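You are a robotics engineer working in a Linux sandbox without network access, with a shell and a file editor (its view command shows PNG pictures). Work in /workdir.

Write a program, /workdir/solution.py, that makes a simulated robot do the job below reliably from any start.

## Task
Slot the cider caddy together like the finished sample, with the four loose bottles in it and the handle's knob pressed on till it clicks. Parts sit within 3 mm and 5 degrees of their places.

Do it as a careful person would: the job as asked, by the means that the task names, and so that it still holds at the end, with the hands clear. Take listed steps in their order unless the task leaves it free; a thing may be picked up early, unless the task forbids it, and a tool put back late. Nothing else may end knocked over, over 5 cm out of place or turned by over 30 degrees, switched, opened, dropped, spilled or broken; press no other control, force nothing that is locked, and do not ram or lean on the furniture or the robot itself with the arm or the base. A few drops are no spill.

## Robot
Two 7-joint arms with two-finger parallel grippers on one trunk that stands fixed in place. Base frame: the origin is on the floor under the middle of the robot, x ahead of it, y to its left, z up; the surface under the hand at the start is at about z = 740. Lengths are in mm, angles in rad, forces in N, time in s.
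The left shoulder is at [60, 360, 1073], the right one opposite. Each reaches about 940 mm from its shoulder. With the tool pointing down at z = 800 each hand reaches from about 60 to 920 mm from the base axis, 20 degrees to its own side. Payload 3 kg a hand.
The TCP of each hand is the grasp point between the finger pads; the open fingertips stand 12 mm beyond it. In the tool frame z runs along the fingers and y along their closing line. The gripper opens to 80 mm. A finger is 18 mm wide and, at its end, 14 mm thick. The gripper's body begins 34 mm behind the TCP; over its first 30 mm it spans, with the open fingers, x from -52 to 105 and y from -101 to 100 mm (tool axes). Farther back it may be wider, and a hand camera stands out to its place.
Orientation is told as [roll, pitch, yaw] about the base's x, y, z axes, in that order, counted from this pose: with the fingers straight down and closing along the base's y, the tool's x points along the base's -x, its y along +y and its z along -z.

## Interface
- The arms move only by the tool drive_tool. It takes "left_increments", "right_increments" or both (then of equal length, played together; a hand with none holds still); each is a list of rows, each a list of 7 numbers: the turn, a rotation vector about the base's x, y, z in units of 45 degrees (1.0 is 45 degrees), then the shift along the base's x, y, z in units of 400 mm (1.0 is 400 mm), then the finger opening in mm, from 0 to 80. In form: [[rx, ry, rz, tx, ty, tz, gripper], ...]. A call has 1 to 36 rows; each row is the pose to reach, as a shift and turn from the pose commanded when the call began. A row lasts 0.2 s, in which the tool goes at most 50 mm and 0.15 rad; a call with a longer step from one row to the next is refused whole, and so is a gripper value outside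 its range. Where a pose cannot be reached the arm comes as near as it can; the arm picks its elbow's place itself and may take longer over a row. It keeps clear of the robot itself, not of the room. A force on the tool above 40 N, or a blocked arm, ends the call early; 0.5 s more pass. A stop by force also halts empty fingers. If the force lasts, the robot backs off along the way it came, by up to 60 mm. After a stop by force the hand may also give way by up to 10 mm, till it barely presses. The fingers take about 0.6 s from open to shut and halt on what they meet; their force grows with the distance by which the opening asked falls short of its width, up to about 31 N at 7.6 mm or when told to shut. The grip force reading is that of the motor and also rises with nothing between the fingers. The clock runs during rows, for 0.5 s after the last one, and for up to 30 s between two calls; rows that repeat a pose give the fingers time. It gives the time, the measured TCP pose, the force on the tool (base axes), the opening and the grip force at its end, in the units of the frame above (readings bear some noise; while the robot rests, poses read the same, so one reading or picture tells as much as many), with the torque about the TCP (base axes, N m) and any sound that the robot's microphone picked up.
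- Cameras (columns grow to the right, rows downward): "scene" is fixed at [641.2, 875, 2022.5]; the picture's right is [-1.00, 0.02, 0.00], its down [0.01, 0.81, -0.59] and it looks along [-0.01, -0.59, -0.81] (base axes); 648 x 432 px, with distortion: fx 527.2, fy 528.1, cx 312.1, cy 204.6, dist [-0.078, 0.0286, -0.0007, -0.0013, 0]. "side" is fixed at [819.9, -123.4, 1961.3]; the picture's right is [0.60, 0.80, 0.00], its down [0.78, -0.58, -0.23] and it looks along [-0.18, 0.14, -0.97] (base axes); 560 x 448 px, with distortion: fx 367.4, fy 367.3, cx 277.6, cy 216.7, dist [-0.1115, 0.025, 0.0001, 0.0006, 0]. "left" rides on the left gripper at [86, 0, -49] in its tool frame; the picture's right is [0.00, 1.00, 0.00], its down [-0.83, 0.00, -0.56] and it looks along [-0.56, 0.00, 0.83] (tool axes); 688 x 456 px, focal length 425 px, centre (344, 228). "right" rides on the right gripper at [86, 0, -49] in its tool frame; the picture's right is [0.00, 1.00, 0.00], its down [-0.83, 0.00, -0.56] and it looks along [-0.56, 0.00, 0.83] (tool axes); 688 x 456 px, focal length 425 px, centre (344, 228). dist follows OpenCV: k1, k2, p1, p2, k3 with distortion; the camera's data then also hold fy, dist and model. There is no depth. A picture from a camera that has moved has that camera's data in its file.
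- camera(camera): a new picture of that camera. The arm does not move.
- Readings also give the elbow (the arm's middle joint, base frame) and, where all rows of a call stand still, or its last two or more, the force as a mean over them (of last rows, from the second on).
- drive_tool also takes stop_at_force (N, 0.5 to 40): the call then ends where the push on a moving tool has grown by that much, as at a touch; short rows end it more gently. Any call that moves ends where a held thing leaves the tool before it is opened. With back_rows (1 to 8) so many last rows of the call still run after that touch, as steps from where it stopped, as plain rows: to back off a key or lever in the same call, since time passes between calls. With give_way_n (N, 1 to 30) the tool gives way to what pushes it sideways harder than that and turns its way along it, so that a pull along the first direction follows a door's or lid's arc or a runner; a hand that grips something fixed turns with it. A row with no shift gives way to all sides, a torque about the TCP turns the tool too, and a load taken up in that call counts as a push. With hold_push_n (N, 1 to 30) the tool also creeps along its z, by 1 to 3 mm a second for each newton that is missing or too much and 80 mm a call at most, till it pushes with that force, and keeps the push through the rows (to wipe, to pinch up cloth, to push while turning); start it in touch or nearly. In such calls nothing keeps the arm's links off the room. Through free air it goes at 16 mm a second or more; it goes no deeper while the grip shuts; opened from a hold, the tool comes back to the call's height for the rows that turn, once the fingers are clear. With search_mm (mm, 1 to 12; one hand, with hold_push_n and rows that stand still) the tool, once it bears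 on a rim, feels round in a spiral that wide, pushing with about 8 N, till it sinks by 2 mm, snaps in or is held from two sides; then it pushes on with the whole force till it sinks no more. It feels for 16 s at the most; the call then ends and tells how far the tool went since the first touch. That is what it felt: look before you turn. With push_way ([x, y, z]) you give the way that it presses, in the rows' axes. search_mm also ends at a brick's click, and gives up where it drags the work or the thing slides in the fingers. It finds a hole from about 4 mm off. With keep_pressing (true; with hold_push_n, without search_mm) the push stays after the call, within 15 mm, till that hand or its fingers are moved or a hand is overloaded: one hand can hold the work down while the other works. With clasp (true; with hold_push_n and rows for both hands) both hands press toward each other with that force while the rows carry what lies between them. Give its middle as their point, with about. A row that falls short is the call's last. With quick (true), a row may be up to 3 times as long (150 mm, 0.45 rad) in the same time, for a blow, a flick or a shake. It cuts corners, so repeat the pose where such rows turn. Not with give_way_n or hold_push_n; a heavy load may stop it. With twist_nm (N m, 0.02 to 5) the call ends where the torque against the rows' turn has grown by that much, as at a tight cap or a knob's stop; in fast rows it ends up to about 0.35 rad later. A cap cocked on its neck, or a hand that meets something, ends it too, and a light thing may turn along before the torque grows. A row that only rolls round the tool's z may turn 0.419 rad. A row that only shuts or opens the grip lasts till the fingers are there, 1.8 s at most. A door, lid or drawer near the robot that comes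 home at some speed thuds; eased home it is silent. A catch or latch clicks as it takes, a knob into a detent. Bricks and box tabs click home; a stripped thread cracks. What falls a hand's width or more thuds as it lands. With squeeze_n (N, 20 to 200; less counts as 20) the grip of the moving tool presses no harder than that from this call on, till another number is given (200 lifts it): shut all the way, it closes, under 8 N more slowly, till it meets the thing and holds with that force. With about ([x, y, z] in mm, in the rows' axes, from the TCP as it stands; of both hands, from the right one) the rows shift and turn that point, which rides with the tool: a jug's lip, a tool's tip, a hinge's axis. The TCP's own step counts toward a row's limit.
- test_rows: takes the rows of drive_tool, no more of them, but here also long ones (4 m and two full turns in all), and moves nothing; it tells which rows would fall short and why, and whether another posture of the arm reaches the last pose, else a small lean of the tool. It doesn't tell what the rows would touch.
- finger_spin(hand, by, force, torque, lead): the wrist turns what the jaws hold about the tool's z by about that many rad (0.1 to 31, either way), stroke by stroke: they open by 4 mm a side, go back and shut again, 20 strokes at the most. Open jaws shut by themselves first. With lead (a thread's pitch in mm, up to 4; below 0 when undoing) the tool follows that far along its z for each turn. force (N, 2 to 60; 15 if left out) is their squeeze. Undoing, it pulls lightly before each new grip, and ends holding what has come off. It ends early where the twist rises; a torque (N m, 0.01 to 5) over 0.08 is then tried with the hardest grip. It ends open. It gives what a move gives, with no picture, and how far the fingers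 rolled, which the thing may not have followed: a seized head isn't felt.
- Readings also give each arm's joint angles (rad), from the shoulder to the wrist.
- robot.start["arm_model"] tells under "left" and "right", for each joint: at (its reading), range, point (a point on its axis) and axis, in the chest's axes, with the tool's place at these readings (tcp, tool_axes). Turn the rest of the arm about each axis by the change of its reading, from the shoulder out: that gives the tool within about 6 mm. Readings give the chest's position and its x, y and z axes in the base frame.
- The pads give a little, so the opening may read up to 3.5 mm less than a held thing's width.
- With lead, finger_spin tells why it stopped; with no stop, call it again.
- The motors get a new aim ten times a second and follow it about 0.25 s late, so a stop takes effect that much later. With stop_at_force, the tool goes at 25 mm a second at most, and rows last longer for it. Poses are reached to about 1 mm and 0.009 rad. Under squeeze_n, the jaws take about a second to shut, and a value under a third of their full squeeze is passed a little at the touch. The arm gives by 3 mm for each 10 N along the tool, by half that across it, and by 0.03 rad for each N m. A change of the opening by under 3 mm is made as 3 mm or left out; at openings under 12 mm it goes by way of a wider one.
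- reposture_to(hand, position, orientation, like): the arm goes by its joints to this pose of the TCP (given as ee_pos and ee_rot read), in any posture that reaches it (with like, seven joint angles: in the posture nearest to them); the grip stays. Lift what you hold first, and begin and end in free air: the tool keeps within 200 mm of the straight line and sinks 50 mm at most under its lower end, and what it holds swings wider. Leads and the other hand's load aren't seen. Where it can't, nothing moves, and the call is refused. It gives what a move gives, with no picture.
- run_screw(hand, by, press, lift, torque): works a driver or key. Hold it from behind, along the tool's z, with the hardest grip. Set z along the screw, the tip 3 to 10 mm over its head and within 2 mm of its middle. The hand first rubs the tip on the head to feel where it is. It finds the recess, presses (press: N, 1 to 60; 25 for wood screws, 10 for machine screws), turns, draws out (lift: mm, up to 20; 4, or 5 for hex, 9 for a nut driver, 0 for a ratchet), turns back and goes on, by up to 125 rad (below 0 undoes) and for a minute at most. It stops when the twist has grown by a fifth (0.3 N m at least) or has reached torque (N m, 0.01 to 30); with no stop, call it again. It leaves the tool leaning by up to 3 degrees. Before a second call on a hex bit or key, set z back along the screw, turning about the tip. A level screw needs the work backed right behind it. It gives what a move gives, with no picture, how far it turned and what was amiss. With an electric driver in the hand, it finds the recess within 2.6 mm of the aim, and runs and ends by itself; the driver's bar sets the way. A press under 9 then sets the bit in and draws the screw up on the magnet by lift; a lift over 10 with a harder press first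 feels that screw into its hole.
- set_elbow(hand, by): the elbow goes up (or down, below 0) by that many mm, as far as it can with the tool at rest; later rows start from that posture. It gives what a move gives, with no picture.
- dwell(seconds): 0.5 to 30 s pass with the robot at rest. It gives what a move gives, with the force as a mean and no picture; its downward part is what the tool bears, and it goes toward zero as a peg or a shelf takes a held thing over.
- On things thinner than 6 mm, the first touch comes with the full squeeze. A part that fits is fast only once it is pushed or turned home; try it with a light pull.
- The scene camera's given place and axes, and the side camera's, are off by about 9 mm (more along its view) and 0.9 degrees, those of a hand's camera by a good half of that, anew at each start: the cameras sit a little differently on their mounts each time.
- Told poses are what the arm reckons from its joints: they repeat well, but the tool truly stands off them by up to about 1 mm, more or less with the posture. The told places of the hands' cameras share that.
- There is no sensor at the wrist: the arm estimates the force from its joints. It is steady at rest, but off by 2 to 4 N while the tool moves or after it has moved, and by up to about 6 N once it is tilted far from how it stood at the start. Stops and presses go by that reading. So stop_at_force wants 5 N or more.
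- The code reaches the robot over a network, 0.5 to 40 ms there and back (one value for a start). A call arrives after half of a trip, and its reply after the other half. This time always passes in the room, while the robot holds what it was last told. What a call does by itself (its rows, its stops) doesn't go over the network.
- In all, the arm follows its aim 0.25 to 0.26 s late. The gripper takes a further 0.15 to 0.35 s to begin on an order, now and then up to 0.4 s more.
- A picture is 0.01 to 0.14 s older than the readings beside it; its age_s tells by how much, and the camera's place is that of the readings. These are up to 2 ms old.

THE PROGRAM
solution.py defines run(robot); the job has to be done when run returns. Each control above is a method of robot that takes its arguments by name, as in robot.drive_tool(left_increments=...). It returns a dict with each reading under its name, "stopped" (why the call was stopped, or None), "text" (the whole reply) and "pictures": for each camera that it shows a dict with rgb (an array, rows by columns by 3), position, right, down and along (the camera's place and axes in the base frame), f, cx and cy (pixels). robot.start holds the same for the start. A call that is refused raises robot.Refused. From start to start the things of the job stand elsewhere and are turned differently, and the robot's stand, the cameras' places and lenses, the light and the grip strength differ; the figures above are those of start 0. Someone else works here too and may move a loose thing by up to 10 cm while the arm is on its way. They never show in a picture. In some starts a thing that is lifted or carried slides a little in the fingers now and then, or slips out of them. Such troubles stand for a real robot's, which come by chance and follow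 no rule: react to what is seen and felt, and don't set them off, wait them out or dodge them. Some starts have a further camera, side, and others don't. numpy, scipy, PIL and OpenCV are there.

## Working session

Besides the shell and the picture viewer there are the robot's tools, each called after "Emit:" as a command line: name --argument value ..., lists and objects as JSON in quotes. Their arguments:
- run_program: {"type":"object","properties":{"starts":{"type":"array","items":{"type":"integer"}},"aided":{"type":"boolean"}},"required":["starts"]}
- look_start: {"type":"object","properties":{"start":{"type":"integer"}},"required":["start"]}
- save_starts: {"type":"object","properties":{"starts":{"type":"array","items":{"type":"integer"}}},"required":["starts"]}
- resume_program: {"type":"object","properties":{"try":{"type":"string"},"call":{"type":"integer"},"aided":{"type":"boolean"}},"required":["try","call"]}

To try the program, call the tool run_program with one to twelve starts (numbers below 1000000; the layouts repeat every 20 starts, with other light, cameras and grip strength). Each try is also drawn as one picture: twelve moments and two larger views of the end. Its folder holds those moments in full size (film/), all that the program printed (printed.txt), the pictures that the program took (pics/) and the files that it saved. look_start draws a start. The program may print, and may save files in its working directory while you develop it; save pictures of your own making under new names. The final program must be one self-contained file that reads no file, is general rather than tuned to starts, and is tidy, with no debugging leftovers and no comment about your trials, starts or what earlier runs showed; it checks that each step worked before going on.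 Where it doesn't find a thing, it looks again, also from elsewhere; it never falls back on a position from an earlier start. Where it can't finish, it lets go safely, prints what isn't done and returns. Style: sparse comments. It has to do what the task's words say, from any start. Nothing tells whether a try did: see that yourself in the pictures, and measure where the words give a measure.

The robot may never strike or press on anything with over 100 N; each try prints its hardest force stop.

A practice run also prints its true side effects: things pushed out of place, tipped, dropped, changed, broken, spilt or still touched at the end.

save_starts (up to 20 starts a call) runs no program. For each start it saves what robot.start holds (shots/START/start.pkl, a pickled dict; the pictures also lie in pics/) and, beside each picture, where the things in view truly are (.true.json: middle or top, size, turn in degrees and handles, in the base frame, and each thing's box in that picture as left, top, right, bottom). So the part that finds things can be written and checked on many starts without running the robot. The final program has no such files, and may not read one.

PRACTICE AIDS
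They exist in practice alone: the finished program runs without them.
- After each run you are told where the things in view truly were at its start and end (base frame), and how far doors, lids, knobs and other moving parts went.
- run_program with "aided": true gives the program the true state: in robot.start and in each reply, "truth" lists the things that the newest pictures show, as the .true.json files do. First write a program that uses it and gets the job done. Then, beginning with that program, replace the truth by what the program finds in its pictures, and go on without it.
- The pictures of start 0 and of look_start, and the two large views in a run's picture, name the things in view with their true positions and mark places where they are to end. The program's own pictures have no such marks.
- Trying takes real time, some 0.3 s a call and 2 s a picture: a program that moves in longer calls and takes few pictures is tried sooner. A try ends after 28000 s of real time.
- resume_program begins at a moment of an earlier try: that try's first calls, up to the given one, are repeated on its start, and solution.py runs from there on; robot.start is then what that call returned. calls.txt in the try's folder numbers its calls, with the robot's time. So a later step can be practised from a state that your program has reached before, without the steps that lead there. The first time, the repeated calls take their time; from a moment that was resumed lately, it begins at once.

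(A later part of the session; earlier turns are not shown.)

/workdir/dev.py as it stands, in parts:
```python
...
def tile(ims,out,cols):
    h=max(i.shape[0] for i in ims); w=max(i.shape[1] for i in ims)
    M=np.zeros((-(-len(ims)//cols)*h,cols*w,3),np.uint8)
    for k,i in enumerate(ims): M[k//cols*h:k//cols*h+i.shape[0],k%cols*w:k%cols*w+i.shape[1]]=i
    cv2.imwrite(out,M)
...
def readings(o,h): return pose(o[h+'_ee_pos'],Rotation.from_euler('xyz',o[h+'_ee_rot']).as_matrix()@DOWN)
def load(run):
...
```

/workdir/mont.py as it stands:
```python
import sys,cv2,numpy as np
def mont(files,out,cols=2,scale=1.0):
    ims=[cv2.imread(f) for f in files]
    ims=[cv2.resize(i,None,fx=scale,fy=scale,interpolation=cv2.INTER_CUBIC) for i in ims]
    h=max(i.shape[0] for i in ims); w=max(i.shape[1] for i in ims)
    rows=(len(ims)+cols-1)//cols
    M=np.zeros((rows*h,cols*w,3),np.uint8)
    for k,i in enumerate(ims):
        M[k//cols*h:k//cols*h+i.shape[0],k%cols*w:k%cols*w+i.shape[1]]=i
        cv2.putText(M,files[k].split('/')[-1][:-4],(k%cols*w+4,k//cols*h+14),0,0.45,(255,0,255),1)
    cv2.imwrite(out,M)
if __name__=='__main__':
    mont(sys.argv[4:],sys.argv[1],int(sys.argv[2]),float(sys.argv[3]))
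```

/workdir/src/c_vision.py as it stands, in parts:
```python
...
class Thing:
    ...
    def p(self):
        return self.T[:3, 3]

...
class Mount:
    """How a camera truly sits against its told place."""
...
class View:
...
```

View /workdir/v/m.png

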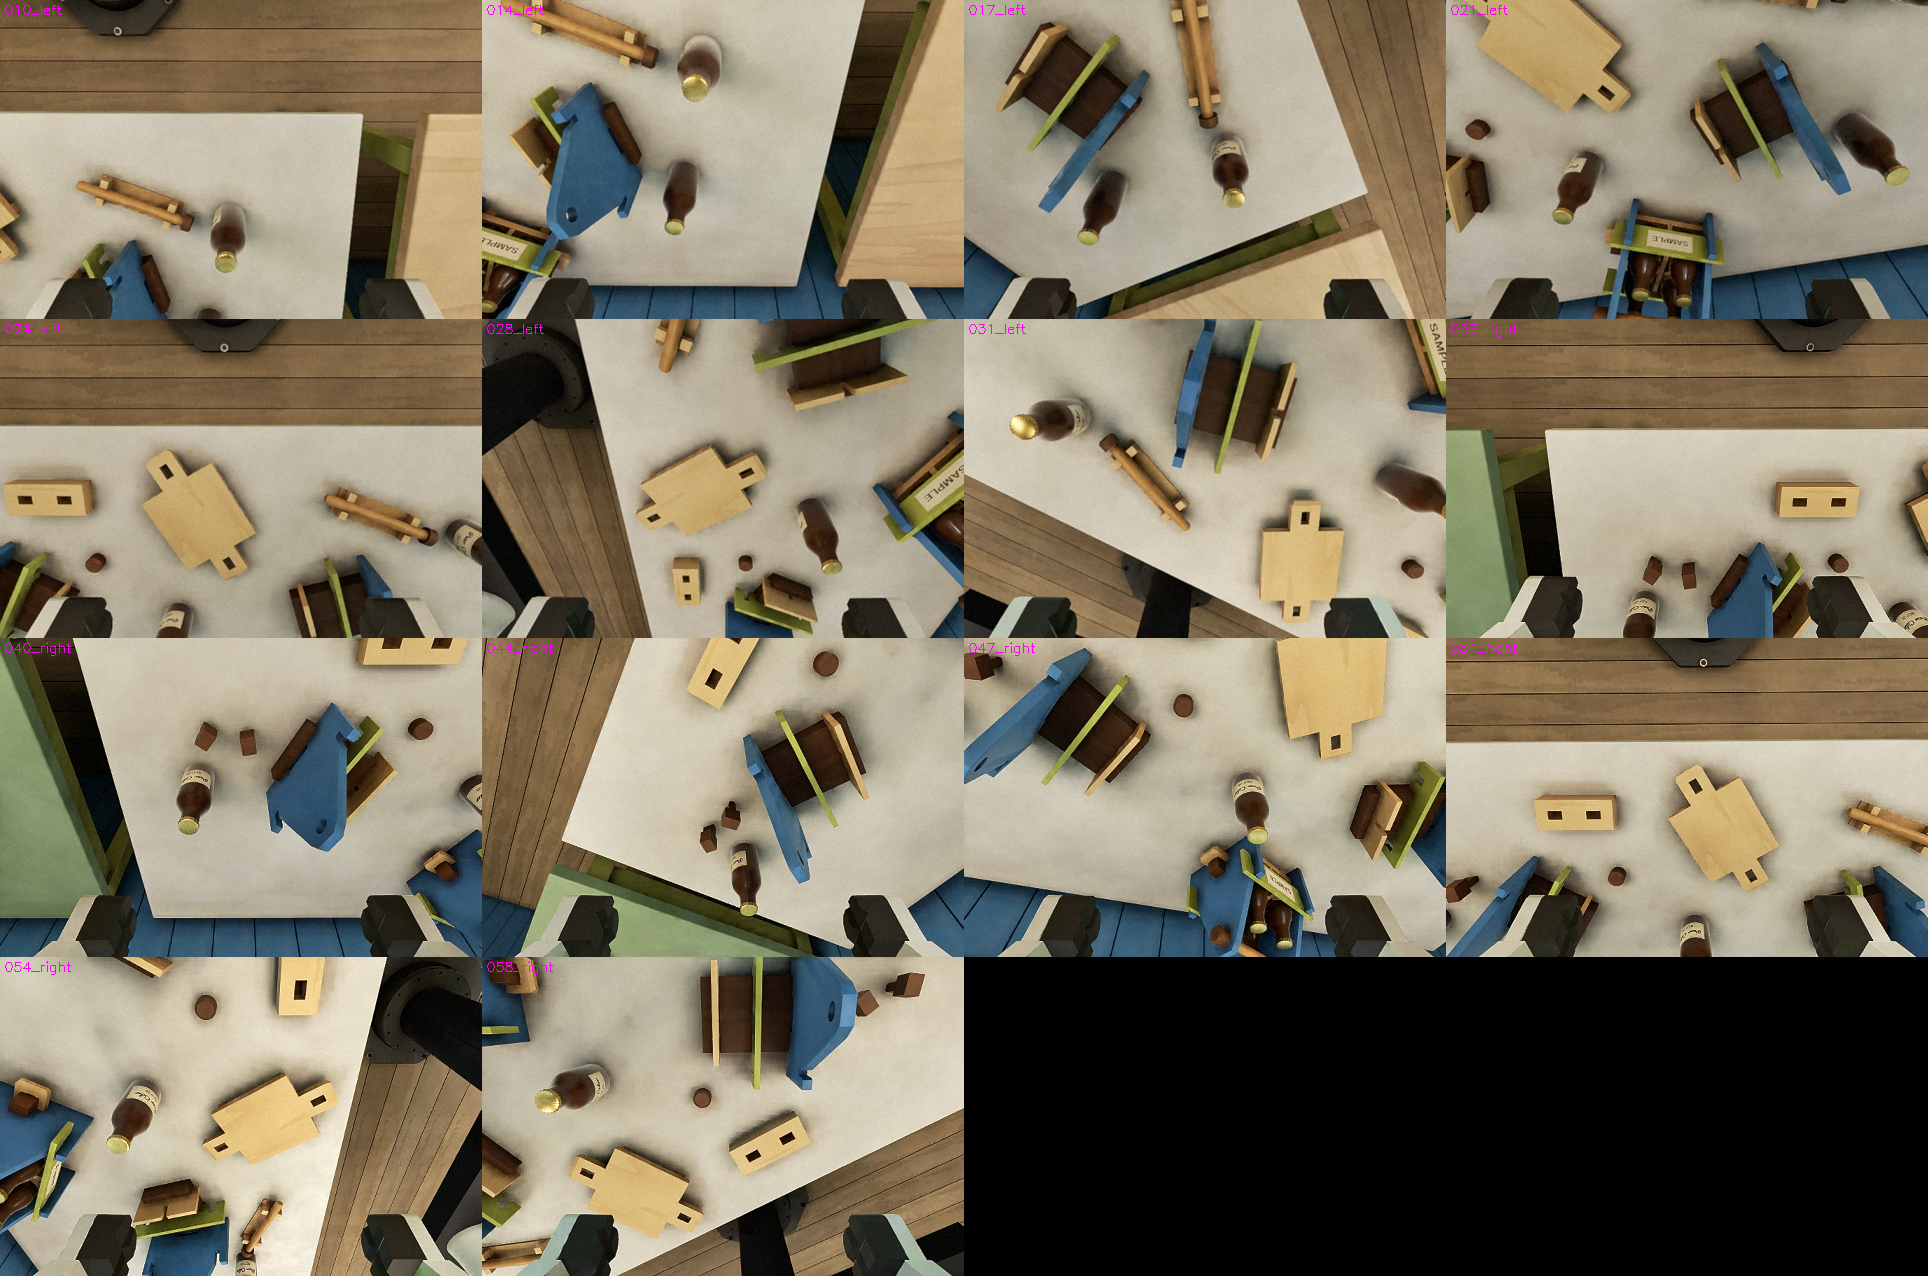

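Emit:
run_program --starts '[3,4,5,6,7,8,9,10,11]' --aided true

```text
start 3: the program ran to its end; ended at 60 s after 52 calls; force stops 0; side effects: none; picture: runs/006_start3/film.png
truly, at the start (base frame, mm): caddy floor middle [514.0, -80.0, 754.0], turned 8.0 degrees; caddy divider middle [647.0, 211.0, 778.0], turned -33.0 degrees; caddy divider middle [659.0, -211.0, 778.0], turned 2.0 degrees; caddy end middle [707.0, 303.0, 849.0], turned -33.0 degrees; locking peg middle [574.0, 51.0, 766.0], turned -7.0 degrees; caddy rail middle [677.0, 257.0, 773.0], turned -33.0 degrees; caddy end middle [663.0, -321.0, 849.0], turned 2.0 degrees; locking peg middle [449.0, -380.0, 766.0], turned -131.0 degrees; caddy rail middle [661.0, -266.0, 773.0], turned 2.0 degrees; pear cider bottle middle [744.0, 450.0, 806.0], turned 153.0 degrees; pear cider bottle middle [509.0, 380.0, 806.0], turned 147.0 degrees; pear cider bottle middle [727.0, -406.0, 806.0], turned -161.0 degrees; pear cider bottle middle [573.0, -420.0, 806.0], turned -114.0 degrees; caddy handle middle [485.0, 117.0, 764.0], turned 14.0 degrees; handle knob middle [666.0, -517.0, 751.0], turned 42.0 degrees; grooved holder middle [677.0, 257.0, 754.0], turned -123.0 degrees
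truly, at the end (base frame, mm): caddy floor middle [514.0, -80.0, 754.0], turned 8.0 degrees; caddy divider middle [647.0, 211.0, 778.0], turned -33.0 degrees; caddy divider middle [659.0, -211.0, 778.0], turned 2.0 degrees; caddy end middle [707.0, 303.0, 849.0], turned -33.0 degrees; locking peg middle [574.0, 51.0, 766.0], turned -7.0 degrees; caddy rail middle [677.0, 257.0, 773.0], turned -33.0 degrees; caddy end middle [663.0, -321.0, 849.0], turned 2.0 degrees; locking peg middle [449.0, -380.0, 766.0], turned -131.0 degrees; caddy rail middle [661.0, -266.0, 773.0], turned 2.0 degrees; pear cider bottle middle [744.0, 450.0, 806.0], turned 153.0 degrees; pear cider bottle middle [509.0, 380.0, 806.0], turned 147.0 degrees; pear cider bottle middle [727.0, -406.0, 806.0], turned -161.0 degrees; pear cider bottle middle [573.0, -420.0, 806.0], turned -114.0 degrees; caddy handle middle [485.0, 117.0, 764.0], turned 14.0 degrees; handle knob middle [666.0, -517.0, 751.0], turned 42.0 degrees

start 4: the program ran to its end; ended at 61 s after 52 calls; force stops 0; side effects: none; picture: runs/006_start4/film.png
truly, at the start (base frame, mm): caddy floor middle [553.0, 45.0, 754.0], turned 149.0 degrees; caddy divider middle [780.0, 243.0, 778.0], turned 39.0 degrees; caddy divider middle [645.0, -133.0, 778.0], turned 28.0 degrees; caddy end middle [711.0, 329.0, 849.0], turned 39.0 degrees; locking peg middle [417.0, -170.0, 766.0], turned -74.0 degrees; caddy rail middle [745.0, 286.0, 773.0], turned 39.0 degrees; caddy end middle [697.0, -231.0, 849.0], turned 28.0 degrees; locking peg middle [552.0, -118.0, 766.0], turned -108.0 degrees; caddy rail middle [671.0, -182.0, 773.0], turned 28.0 degrees; pear cider bottle middle [564.0, 444.0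, 806.0], turned -107.0 degrees; pear cider bottle middle [763.0, 524.0, 806.0], turned -10.0 degrees; pear cider bottle middle [645.0, -389.0, 806.0], turned -23.0 degrees; pear cider bottle middle [848.0, -350.0, 806.0], turned 97.0 degrees; caddy handle middle [496.0, 289.0, 764.0], turned -8.0 degrees; handle knob middle [775.0, -360.0, 751.0], turned -149.0 degrees; key holder middle [500.0, -190.0, 755.0], turned -90.0 degrees
truly, at the end (base frame, mm): caddy floor middle [553.0, 45.0, 754.0], turned 149.0 degrees; caddy divider middle [780.0, 243.0, 778.0], turned 39.0 degrees; caddy divider middle [645.0, -133.0, 778.0], turned 28.0 degrees; caddy end middle [711.0, 329.0, 849.0], turned 39.0 degrees; locking peg middle [417.0, -170.0, 766.0], turned -74.0 degrees; caddy rail middle [745.0, 286.0, 773.0], turned 39.0 degrees; caddy end middle [697.0, -231.0, 849.0], turned 28.0 degrees; locking peg middle [552.0, -118.0, 766.0], turned -108.0 degrees; caddy rail middle [671.0, -182.0, 773.0], turned 28.0 degrees; pear cider bottle middle [564.0, 444.0, 806.0], turned -107.0 degrees; pear cider bottle middle [763.0, 524.0, 806.0], turned -10.0 degrees; pear cider bottle middle [645.0, -389.0, 806.0], turned -23.0 degrees; pear cider bottle middle [848.0, -350.0, 806.0], turned 97.0 degrees; caddy handle middle [496.0, 289.0, 764.0], turned -8.0 degrees; handle knob middle [775.0, -360.0, 751.0], turned -149.0 degrees; handle rest middle [497.0, 289.0, 752.0], turned -98.0 degrees

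start 5: the program ran to its end; ended at 61 s after 52 calls; force stops 0; side effects: none; picture: runs/006_start5/film.png
truly, at the start (base frame, mm): caddy floor middle [584.0, -97.0, 754.0], turned -9.0 degrees; caddy divider middle [698.0, 128.0, 778.0], turned 1.0 degrees; caddy divider middle [653.0, -280.0, 778.0], turned -5.0 degrees; caddy end middle [696.0, 238.0, 849.0], turned 1.0 degrees; locking peg middle [495.0, -423.0, 766.0], turned -156.0 degrees; caddy rail middle [697.0, 183.0, 773.0], turned 1.0 degrees; caddy end middle [643.0, -390.0, 849.0], turned -5.0 degrees; locking peg middle [841.0, -283.0, 766.0], turned -2.0 degrees; caddy rail middle [648.0, -335.0, 773.0], turned -5.0 degrees; pear cider bottle middle [738.0, 357.0, 806.0], turned -39.0 degrees; pear cider bottle middle [504.0, 346.0, 806.0], turned 114.0 degrees; pear cider bottle middle [617.0, -517.0, 806.0], turned 73.0 degrees; pear cider bottle middle [406.0, -211.0, 806.0], turned -25.0 degrees; caddy handle middle [478.0, 107.0, 764.0], turned 1.0 degrees; handle knob middle [736.0, -470.0, 751.0], turned 18.0 degrees; handle rest middle [479.0, 106.0, 752.0], turned -89.0 degrees
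truly, at the end (base frame, mm): caddy floor middle [584.0, -97.0, 754.0], turned -9.0 degrees; caddy divider middle [698.0, 128.0, 778.0], turned 1.0 degrees; caddy divider middle [653.0, -280.0, 778.0], turned -5.0 degrees; caddy end middle [696.0, 238.0, 849.0], turned 1.0 degrees; locking peg middle [495.0, -423.0, 766.0], turned -156.0 degrees; caddy rail middle [697.0, 183.0, 773.0], turned 1.0 degrees; caddy end middle [643.0, -390.0, 849.0], turned -5.0 degrees; locking peg middle [841.0, -283.0, 766.0], turned -2.0 degrees; caddy rail middle [648.0, -335.0, 773.0], turned -5.0 degrees; pear cider bottle middle [738.0, 357.0, 806.0], turned -39.0 degrees; pear cider bottle middle [504.0, 346.0, 806.0], turned 114.0 degrees; pear cider bottle middle [617.0, -517.0, 806.0], turned 73.0 degrees; pear cider bottle middle [406.0, -211.0, 806.0], turned -25.0 degrees; caddy handle middle [478.0, 107.0, 764.0], turned 1.0 degrees; handle knob middle [736.0, -470.0, 751.0], turned 18.0 degrees; key holder middle [500.0, -290.0, 755.0], turned -90.0 degrees

start 6: the program ran to its end; ended at 61 s after 52 calls; force stops 0; side effects: none; picture: runs/006_start6/film.png
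truly, at the start (base frame, mm): caddy floor middle [574.0, 65.0, 754.0], turned 170.0 degrees; caddy divider middle [775.0, 297.0, 778.0], turned 21.0 degrees; caddy divider middle [648.0, -129.0, 778.0], turned 4.0 degrees; caddy end middle [737.0, 400.0, 849.0], turned 21.0 degrees; locking peg middle [573.0, -54.0, 766.0], turned 29.0 degrees; caddy rail middle [756.0, 348.0, 773.0], turned 21.0 degrees; caddy end middle [656.0, -239.0, 849.0], turned 4.0 degrees; locking peg middle [477.0, -250.0, 766.0], turned -54.0 degrees; caddy rail middle [652.0, -184.0, 773.0], turned 4.0 degrees; pear cider bottle middle [865.0, 516.0, 806.0], turned 77.0 degrees; pear cider bottle middle [537.0, 550.0, 806.0], turned 155.0 degrees; pear cider bottle middle [721.0, -352.0, 806.0], turned -18.0 degrees; pear cider bottle middle [430.0, -69.0, 806.0], turned 20.0 degrees; caddy handle middle [503.0, 308.0, 764.0], turned 2.0 degrees; handle knob middle [510.0, -328.0, 751.0], turned -62.0 degrees; grooved holder middle [652.0, -184.0, 754.0], turned -86.0 degrees
truly, at the end (base frame, mm): caddy floor middle [574.0, 65.0, 754.0], turned 170.0 degrees; caddy divider middle [775.0, 297.0, 778.0], turned 21.0 degrees; caddy divider middle [648.0, -129.0, 778.0], turned 4.0 degrees; caddy end middle [737.0, 400.0, 849.0], turned 21.0 degrees; locking peg middle [573.0, -54.0, 766.0], turned 29.0 degrees; caddy rail middle [756.0, 348.0, 773.0], turned 21.0 degrees; caddy end middle [656.0, -239.0, 849.0], turned 4.0 degrees; locking peg middle [477.0, -250.0, 766.0], turned -54.0 degrees; caddy rail middle [652.0, -184.0, 773.0], turned 4.0 degrees; pear cider bottle middle [865.0, 516.0, 806.0], turned 77.0 degrees; pear cider bottle middle [537.0, 550.0, 806.0], turned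 155.0 degrees; pear cider bottle middle [721.0, -352.0, 806.0], turned -18.0 degrees; pear cider bottle middle [430.0, -69.0, 806.0], turned 20.0 degrees; caddy handle middle [503.0, 308.0, 764.0], turned 2.0 degrees; handle knob middle [510.0, -328.0, 751.0], turned -62.0 degrees; handle rest middle [504.0, 308.0, 752.0], turned -88.0 degrees

start 7: the program ran to its end; ended at 60 s after 52 calls; force stops 0; side effects: none; picture: runs/006_start7/film.png
truly, at the start (base frame, mm): caddy floor middle [576.0, -80.0, 754.0], turned -44.0 degrees; caddy divider middle [714.0, 115.0, 778.0], turned 26.0 degrees; caddy divider middle [665.0, -275.0, 778.0], turned 0.0 degrees; caddy end middle [665.0, 214.0, 849.0], turned 26.0 degrees; locking peg middle [412.0, -40.0, 766.0], turned -34.0 degrees; caddy rail middle [689.0, 164.0, 773.0], turned 26.0 degrees; caddy end middle [665.0, -385.0, 849.0], turned 0.0 degrees; locking peg middle [440.0, -363.0, 766.0], turned -84.0 degrees; caddy rail middle [665.0, -330.0, 773.0], turned 0.0 degrees; pear cider bottle middle [659.0, 372.0, 806.0], turned -127.0 degrees; pear cider bottle middle [558.0, 355.0, 806.0], turned -47.0 degrees; pear cider bottle middle [624.0, -456.0, 806.0], turned -112.0 degrees; pear cider bottle middle [851.0, -268.0, 806.0], turned -163.0 degrees; caddy handle middle [470.0, 193.0, 764.0], turned -1.0 degrees; handle knob middle [559.0, -241.0, 751.0], turned -127.0 degrees; key holder middle [500.0, -290.0, 755.0], turned -90.0 degrees
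truly, at the end (base frame, mm): caddy floor middle [576.0, -80.0, 754.0], turned -44.0 degrees; caddy divider middle [714.0, 115.0, 778.0], turned 26.0 degrees; caddy divider middle [665.0, -275.0, 778.0], turned 0.0 degrees; caddy end middle [665.0, 214.0, 849.0], turned 26.0 degrees; locking peg middle [412.0, -40.0, 766.0], turned -34.0 degrees; caddy rail middle [689.0, 164.0, 773.0], turned 26.0 degrees; caddy end middle [665.0, -385.0, 849.0], turned 0.0 degrees; locking peg middle [440.0, -363.0, 766.0], turned -84.0 degrees; caddy rail middle [665.0, -330.0, 773.0], turned 0.0 degrees; pear cider bottle middle [659.0, 372.0, 806.0], turned -127.0 degrees; pear cider bottle middle [558.0, 355.0, 806.0], turned -47.0 degrees; pear cider bottle middle [624.0, -456.0, 806.0], turned -112.0 degrees; pear cider bottle middle [851.0, -268.0, 806.0], turned -163.0 degrees; caddy handle middle [470.0, 193.0, 764.0], turned -1.0 degrees; handle knob middle [559.0, -241.0, 751.0], turned -127.0 degrees; key holder middle [500.0, -290.0, 755.0], turned -90.0 degrees

start 8: the program ran to its end; ended at 60 s after 52 calls; force stops 0; side effects: none; picture: runs/006_start8/film.png
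truly, at the start (base frame, mm): caddy floor middle [698.0, 58.0, 754.0], turned 83.0 degrees; caddy divider middle [843.0, 256.0, 778.0], turned 0.0 degrees; caddy divider middle [755.0, -135.0, 778.0], turned -9.0 degrees; caddy end middle [843.0, 366.0, 849.0], turned 0.0 degrees; locking peg middle [541.0, -190.0, 766.0], turned 90.0 degrees; caddy rail middle [843.0, 311.0, 773.0], turned 0.0 degrees; caddy end middle [738.0, -244.0, 849.0], turned -9.0 degrees; locking peg middle [938.0, -344.0, 766.0], turned 120.0 degrees; caddy rail middle [747.0, -189.0, 773.0], turned -9.0 degrees; pear cider bottle middle [909.0, 456.0, 806.0], turned 178.0 degrees; pear cider bottle middle [731.0, 556.0, 806.0], turned 15.0 degrees; pear cider bottle middle [806.0, -344.0, 806.0], turned -2.0 degrees; pear cider bottle middle [702.0, -438.0, 806.0], turned 109.0 degrees; caddy handle middle [571.0, 304.0, 764.0], turned -28.0 degrees; handle knob middle [630.0, -343.0, 751.0], turned 115.0 degrees; handle rest middle [572.0, 303.0, 752.0], turned -118.0 degrees
truly, at the end (base frame, mm): caddy floor middle [698.0, 58.0, 754.0], turned 83.0 degrees; caddy divider middle [843.0, 256.0, 778.0], turned 0.0 degrees; caddy divider middle [755.0, -135.0, 778.0], turned -9.0 degrees; caddy end middle [843.0, 366.0, 849.0], turned 0.0 degrees; locking peg middle [541.0, -190.0, 766.0], turned 90.0 degrees; caddy rail middle [843.0, 311.0, 773.0], turned 0.0 degrees; caddy end middle [738.0, -244.0, 849.0], turned -9.0 degrees; locking peg middle [938.0, -344.0, 766.0], turned 120.0 degrees; caddy rail middle [747.0, -189.0, 773.0], turned -9.0 degrees; pear cider bottle middle [909.0, 456.0, 806.0], turned 178.0 degrees; pear cider bottle middle [731.0, 556.0, 806.0], turned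 15.0 degrees; pear cider bottle middle [806.0, -344.0, 806.0], turned -2.0 degrees; pear cider bottle middle [702.0, -438.0, 806.0], turned 109.0 degrees; caddy handle middle [571.0, 304.0, 764.0], turned -28.0 degrees; handle knob middle [630.0, -343.0, 751.0], turned 115.0 degrees

start 9: the program ran to its end; ended at 62 s after 52 calls; force stops 0; side effects: none; picture: runs/006_start9/film.png
truly, at the start (base frame, mm): caddy floor middle [628.0, 98.0, 754.0], turned -92.0 degrees; caddy divider middle [684.0, 254.0, 778.0], turned 2.0 degrees; caddy divider middle [609.0, -100.0, 778.0], turned 31.0 degrees; caddy end middle [680.0, 364.0, 849.0], turned 2.0 degrees; locking peg middle [510.0, 128.0, 766.0], turned 156.0 degrees; caddy rail middle [682.0, 309.0, 773.0], turned 2.0 degrees; caddy end middle [665.0, -194.0, 849.0], turned 31.0 degrees; locking peg middle [425.0, -227.0, 766.0], turned 33.0 degrees; caddy rail middle [637.0, -147.0, 773.0], turned 31.0 degrees; pear cider bottle middle [851.0, 479.0, 806.0], turned -132.0 degrees; pear cider bottle middle [565.0, 494.0, 806.0], turned 49.0 degrees; pear cider bottle middle [526.0, -314.0, 806.0], turned -65.0 degrees; pear cider bottle middle [727.0, -450.0, 806.0], turned 158.0 degrees; caddy handle middle [504.0, 337.0, 764.0], turned 10.0 degrees; handle knob middle [742.0, -306.0, 751.0], turned 0.0 degrees; handle rest middle [505.0, 337.0, 752.0], turned -80.0 degrees
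truly, at the end (base frame, mm): caddy floor middle [628.0, 98.0, 754.0], turned -92.0 degrees; caddy divider middle [684.0, 254.0, 778.0], turned 2.0 degrees; caddy divider middle [609.0, -100.0, 778.0], turned 31.0 degrees; caddy end middle [680.0, 364.0, 849.0], turned 2.0 degrees; locking peg middle [510.0, 128.0, 766.0], turned 156.0 degrees; caddy rail middle [682.0, 309.0, 773.0], turned 2.0 degrees; caddy end middle [665.0, -194.0, 849.0], turned 31.0 degrees; locking peg middle [425.0, -227.0, 766.0], turned 33.0 degrees; caddy rail middle [637.0, -147.0, 773.0], turned 31.0 degrees; pear cider bottle middle [851.0, 479.0, 806.0], turned -132.0 degrees; pear cider bottle middle [565.0, 494.0, 806.0], turned 49.0 degrees; pear cider bottle middle [526.0, -314.0, 806.0], turned -65.0 degrees; pear cider bottle middle [727.0, -450.0, 806.0], turned 158.0 degrees; caddy handle middle [504.0, 337.0, 764.0], turned 10.0 degrees; handle knob middle [742.0, -306.0, 751.0], turned 0.0 degrees; handle rest middle [505.0, 337.0, 752.0], turned -80.0 degrees

start 10: the program ran to its end; ended at 60 s after 52 calls; force stops 0; side effects: none; picture: runs/006_start10/film.png
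truly, at the start (base frame, mm): caddy floor middle [659.0, -70.0, 754.0], turned 58.0 degrees; caddy divider middle [791.0, 129.0, 778.0], turned 17.0 degrees; caddy divider middle [707.0, -315.0, 778.0], turned 0.0 degrees; caddy end middle [758.0, 234.0, 849.0], turned 17.0 degrees; locking peg middle [501.0, 20.0, 766.0], turned 108.0 degrees; caddy rail middle [775.0, 182.0, 773.0], turned 17.0 degrees; caddy end middle [706.0, -425.0, 849.0], turned 0.0 degrees; locking peg middle [562.0, -415.0, 766.0], turned 110.0 degrees; caddy rail middle [707.0, -370.0, 773.0], turned 0.0 degrees; pear cider bottle middle [759.0, 359.0, 806.0], turned 39.0 degrees; pear cider bottle middle [530.0, 371.0, 806.0], turned 173.0 degrees; pear cider bottle middle [703.0, -497.0, 806.0], turned 170.0 degrees; pear cider bottle middle [574.0, -484.0, 806.0], turned -167.0 degrees; caddy handle middle [535.0, 226.0, 764.0], turned 20.0 degrees; handle knob middle [489.0, -506.0, 751.0], turned 35.0 degrees; key holder middle [500.0, -290.0, 755.0], turned -90.0 degrees
truly, at the end (base frame, mm): caddy floor middle [659.0, -70.0, 754.0], turned 58.0 degrees; caddy divider middle [791.0, 129.0, 778.0], turned 17.0 degrees; caddy divider middle [707.0, -315.0, 778.0], turned 0.0 degrees; caddy end middle [758.0, 234.0, 849.0], turned 17.0 degrees; locking peg middle [501.0, 20.0, 766.0], turned 108.0 degrees; caddy rail middle [775.0, 182.0, 773.0], turned 17.0 degrees; caddy end middle [706.0, -425.0, 849.0], turned 0.0 degrees; locking peg middle [562.0, -415.0, 766.0], turned 110.0 degrees; caddy rail middle [707.0, -370.0, 773.0], turned 0.0 degrees; pear cider bottle middle [759.0, 359.0, 806.0], turned 39.0 degrees; pear cider bottle middle [530.0, 371.0, 806.0], turned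 173.0 degrees; pear cider bottle middle [703.0, -497.0, 806.0], turned 170.0 degrees; pear cider bottle middle [574.0, -484.0, 806.0], turned -167.0 degrees; caddy handle middle [535.0, 226.0, 764.0], turned 20.0 degrees; handle knob middle [489.0, -506.0, 751.0], turned 35.0 degrees; key holder middle [500.0, -290.0, 755.0], turned -90.0 degrees

start 11: the program ran to its end; ended at 60 s after 52 calls; force stops 0; side effects: none; picture: runs/006_start11/film.png
truly, at the start (base frame, mm): caddy floor middle [605.0, 80.0, 754.0], turned -85.0 degrees; caddy divider middle [683.0, 302.0, 778.0], turned -14.0 degrees; caddy divider middle [681.0, -121.0, 778.0], turned 19.0 degrees; caddy end middle [710.0, 409.0, 849.0], turned -14.0 degrees; locking peg middle [532.0, -329.0, 766.0], turned 5.0 degrees; caddy rail middle [696.0, 355.0, 773.0], turned -14.0 degrees; caddy end middle [717.0, -225.0, 849.0], turned 19.0 degrees; locking peg middle [713.0, -11.0, 766.0], turned 64.0 degrees; caddy rail middle [699.0, -173.0, 773.0], turned 19.0 degrees; pear cider bottle middle [783.0, 494.0, 806.0], turned -33.0 degrees; pear cider bottle middle [710.0, 582.0, 806.0], turned 32.0 degrees; pear cider bottle middle [668.0, -444.0, 806.0], turned 77.0 degrees; pear cider bottle middle [655.0, -324.0, 806.0], turned -73.0 degrees; caddy handle middle [474.0, 194.0, 764.0], turned -6.0 degrees; handle knob middle [771.0, -300.0, 751.0], turned 6.0 degrees; handle rest middle [475.0, 194.0, 752.0], turned -96.0 degrees
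truly, at the end (base frame, mm): caddy floor middle [605.0, 80.0, 754.0], turned -85.0 degrees; caddy divider middle [683.0, 302.0, 778.0], turned -14.0 degrees; caddy divider middle [681.0, -121.0, 778.0], turned 19.0 degrees; caddy end middle [710.0, 409.0, 849.0], turned -14.0 degrees; locking peg middle [532.0, -329.0, 766.0], turned 5.0 degrees; caddy rail middle [696.0, 355.0, 773.0], turned -14.0 degrees; caddy end middle [717.0, -225.0, 849.0], turned 19.0 degrees; locking peg middle [713.0, -11.0, 766.0], turned 64.0 degrees; caddy rail middle [699.0, -173.0, 773.0], turned 19.0 degrees; pear cider bottle middle [783.0, 494.0, 806.0], turned -33.0 degrees; pear cider bottle middle [710.0, 582.0, 806.0], turned 32.0 degrees; pear cider bottle middle [668.0, -444.0, 806.0], turned 77.0 degrees; pear cider bottle middle [655.0, -324.0, 806.0], turned -73.0 degrees; caddy handle middle [474.0, 194.0, 764.0], turned -6.0 degrees; handle knob middle [771.0, -300.0, 751.0], turned 6.0 degrees
```

```bash
cd /workdir && cat >> dev.py <<'EOF'
def loads(run,start):
    d=glob.glob(f'/workdir/runs/{run:03d}_start{start}')[0];log=pickle.load(open(d+'/log.pkl','rb'))
    files=[f for f in sorted(glob.glob(d+'/pics/*.png'),key=lambda f:int(os.path.basename(f).split('_')[0])) if '/000_' not in f];out=[];k=0
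    for n,kw,o in log:
        if 'left_ee_pos' in o: last=o
        if n=='camera':
            h=kw['camera'];p=dict(o['pictures'][h]);p['rgb']=cv2.imread(files[k])[...,::-1].copy();p['file']=os.path.basename(files[k]);k+=1
            p['hand']=h;p['o']=last;p['truth']=o.get('truth');out.append(p)
    return log,out
def survey(s):
    log,pics=loads(5 if s<3 else 6,s);m={'left':Mount(),'right':Mount()}
    return [View(p,m[p['hand']],readings(p['o'],p['hand']),p['o'][p['hand']+'_width']) for p in pics],m,pics
PAL=np.array([(128,128,128),(130,200,240),(255,80,0),(0,200,0),(20,40,140),(0,255,255)],np.float32)
def paint(c): return np.clip((c@PAL)/np.maximum(c.sum(2,keepdims=True),1),0,255).astype(np.uint8)
EOF
cat > t.py <<'EOF'
from dev import *
ims=[]
for s in range(12):
    vs,m,pics=survey(s)
    v=vs[[10,3][s%2]]
    ims+=[cv2.resize(v.rgb[...,::-1].astype(np.uint8),None,fx=.7,fy=.7),cv2.resize(paint(v.classes),None,fx=.7,fy=.7)]
tile(ims,'v/m.png',4)
EOF
python t.py
```

```text
(no output)
```

View /workdir/v/m.png

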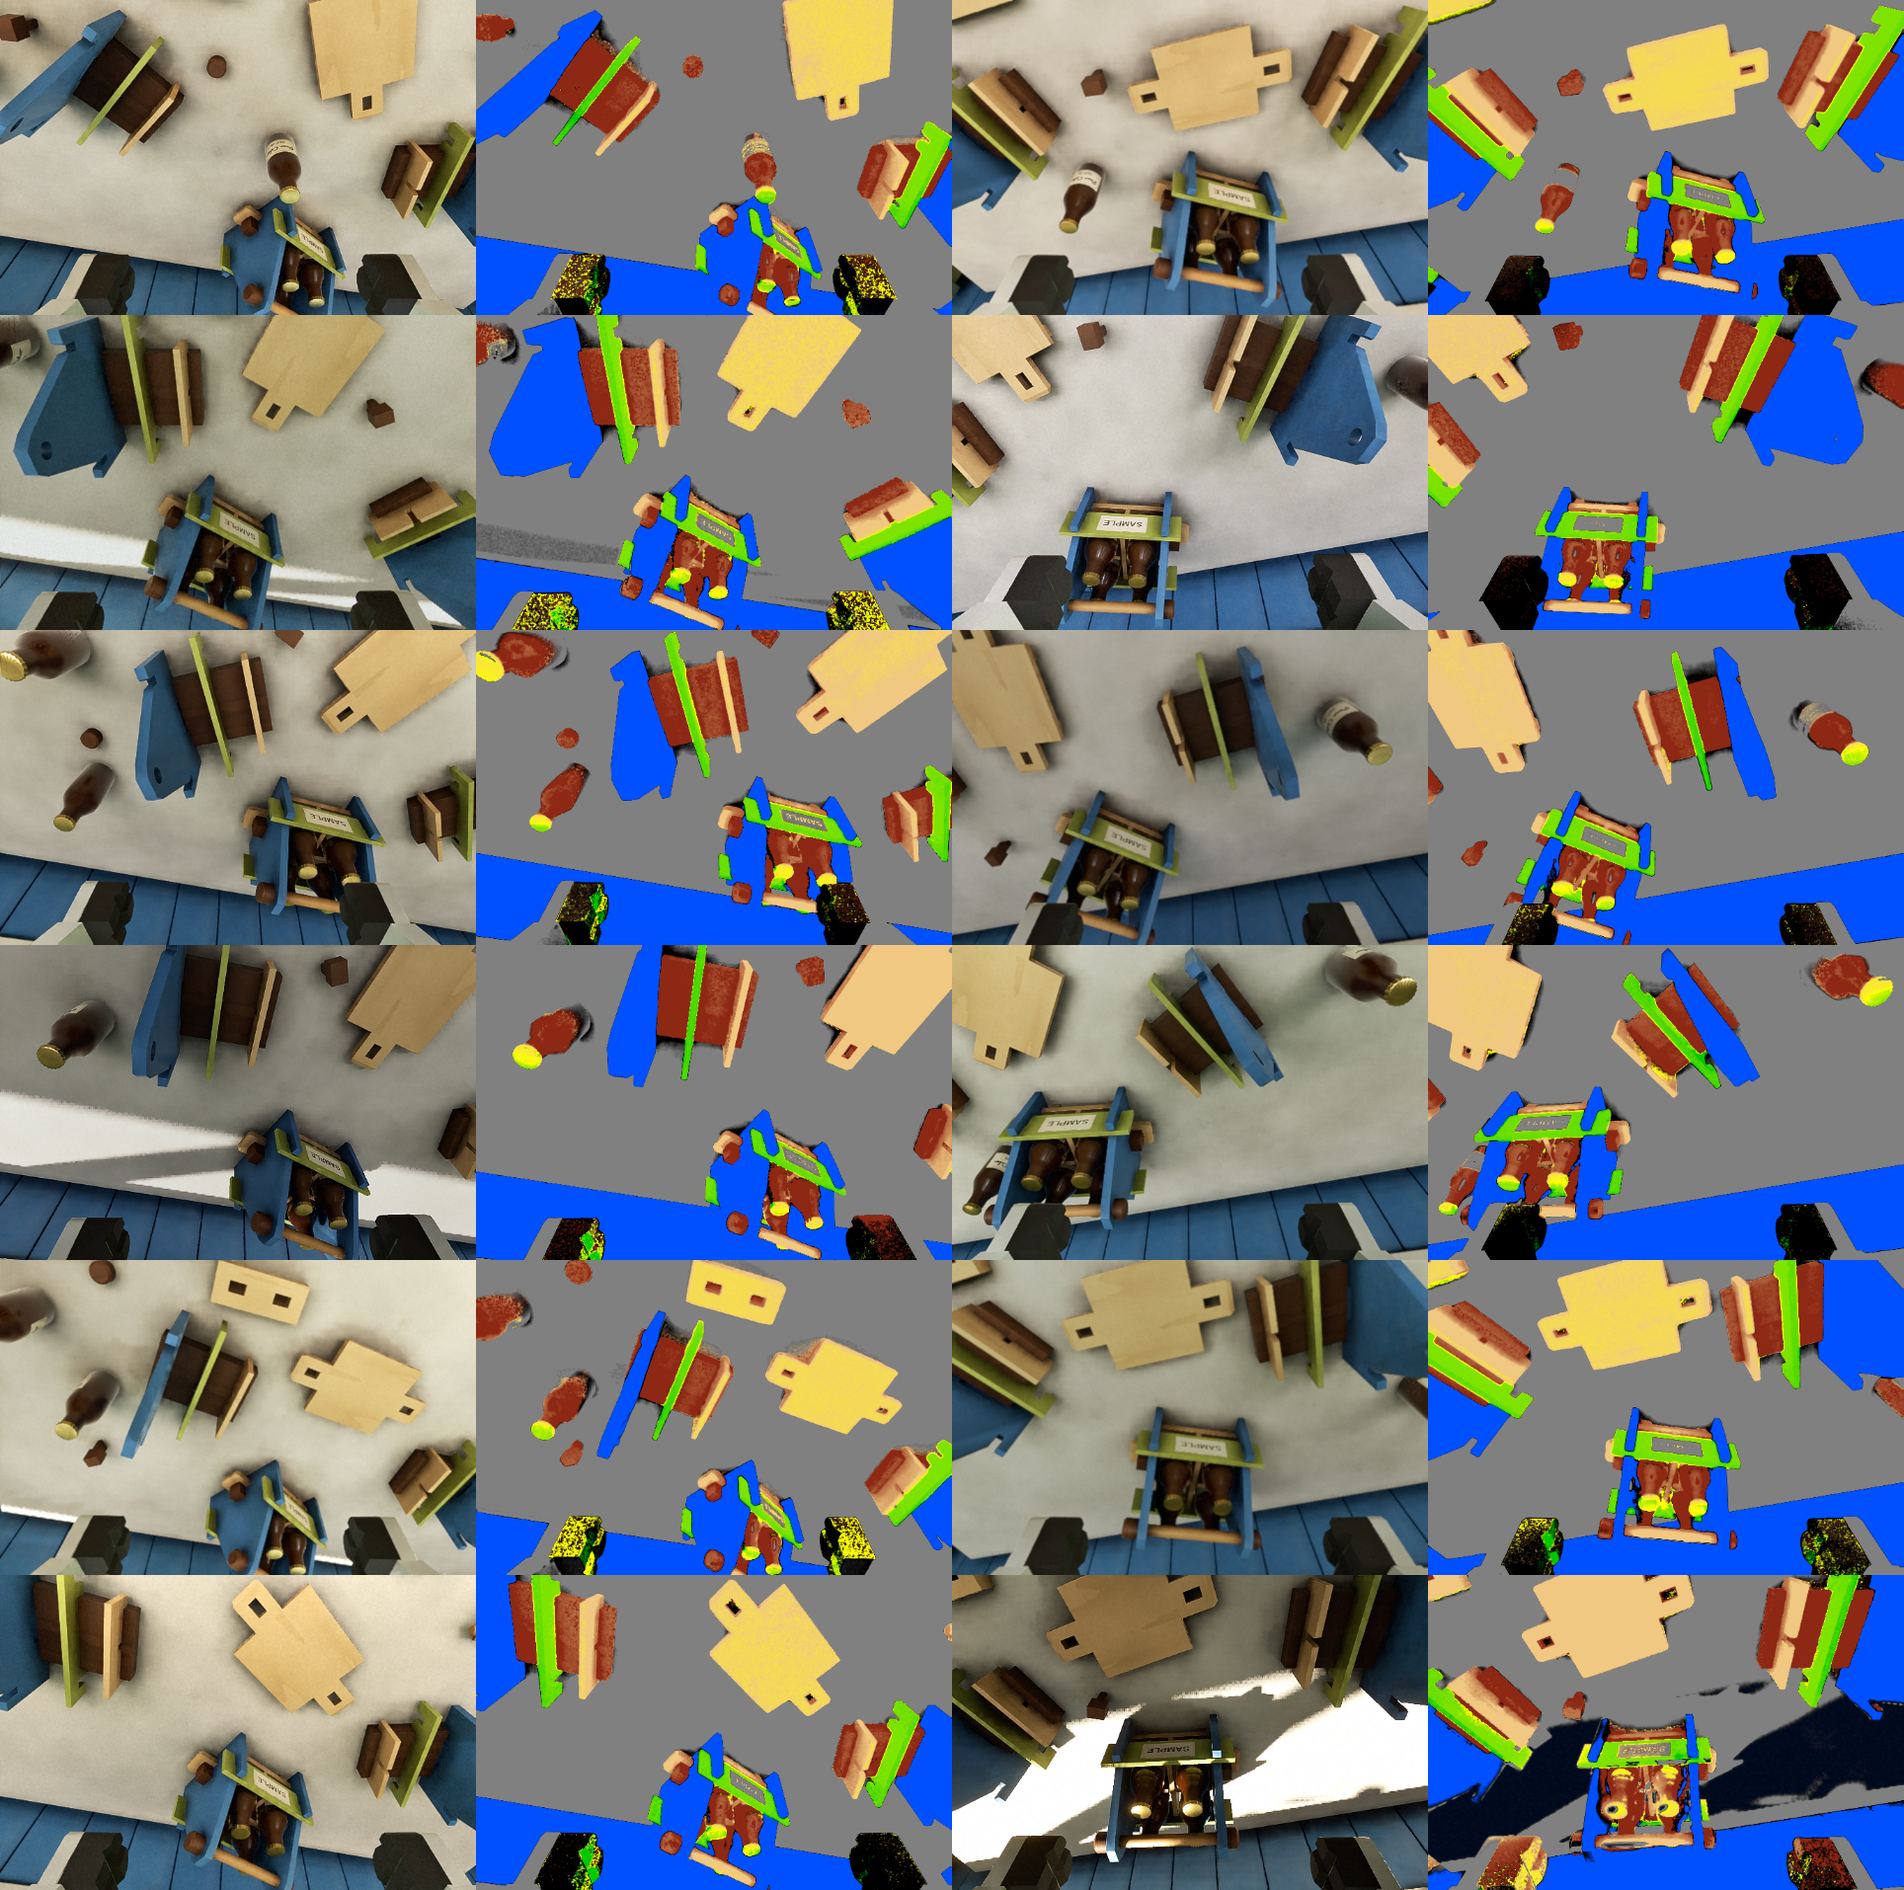

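```bash
cd /workdir && cat > t.py <<'EOF'
from dev import *
ims=[]
vs,m,pics=survey(11)
for k in (1,2,5,8,9,10):
    v=vs[k]
    ims+=[cv2.resize(v.rgb[...,::-1].astype(np.uint8),None,fx=.7,fy=.7),cv2.resize(paint(v.classes),None,fx=.7,fy=.7)]
tile(ims,'v/m.png',4)
EOF
python t.py; python mont.py v/m2.png 5 0.55 $(for i in $(seq 0 19); do echo shots/$i/pics/000_scene.png; done)
```

```text
(no output)
```

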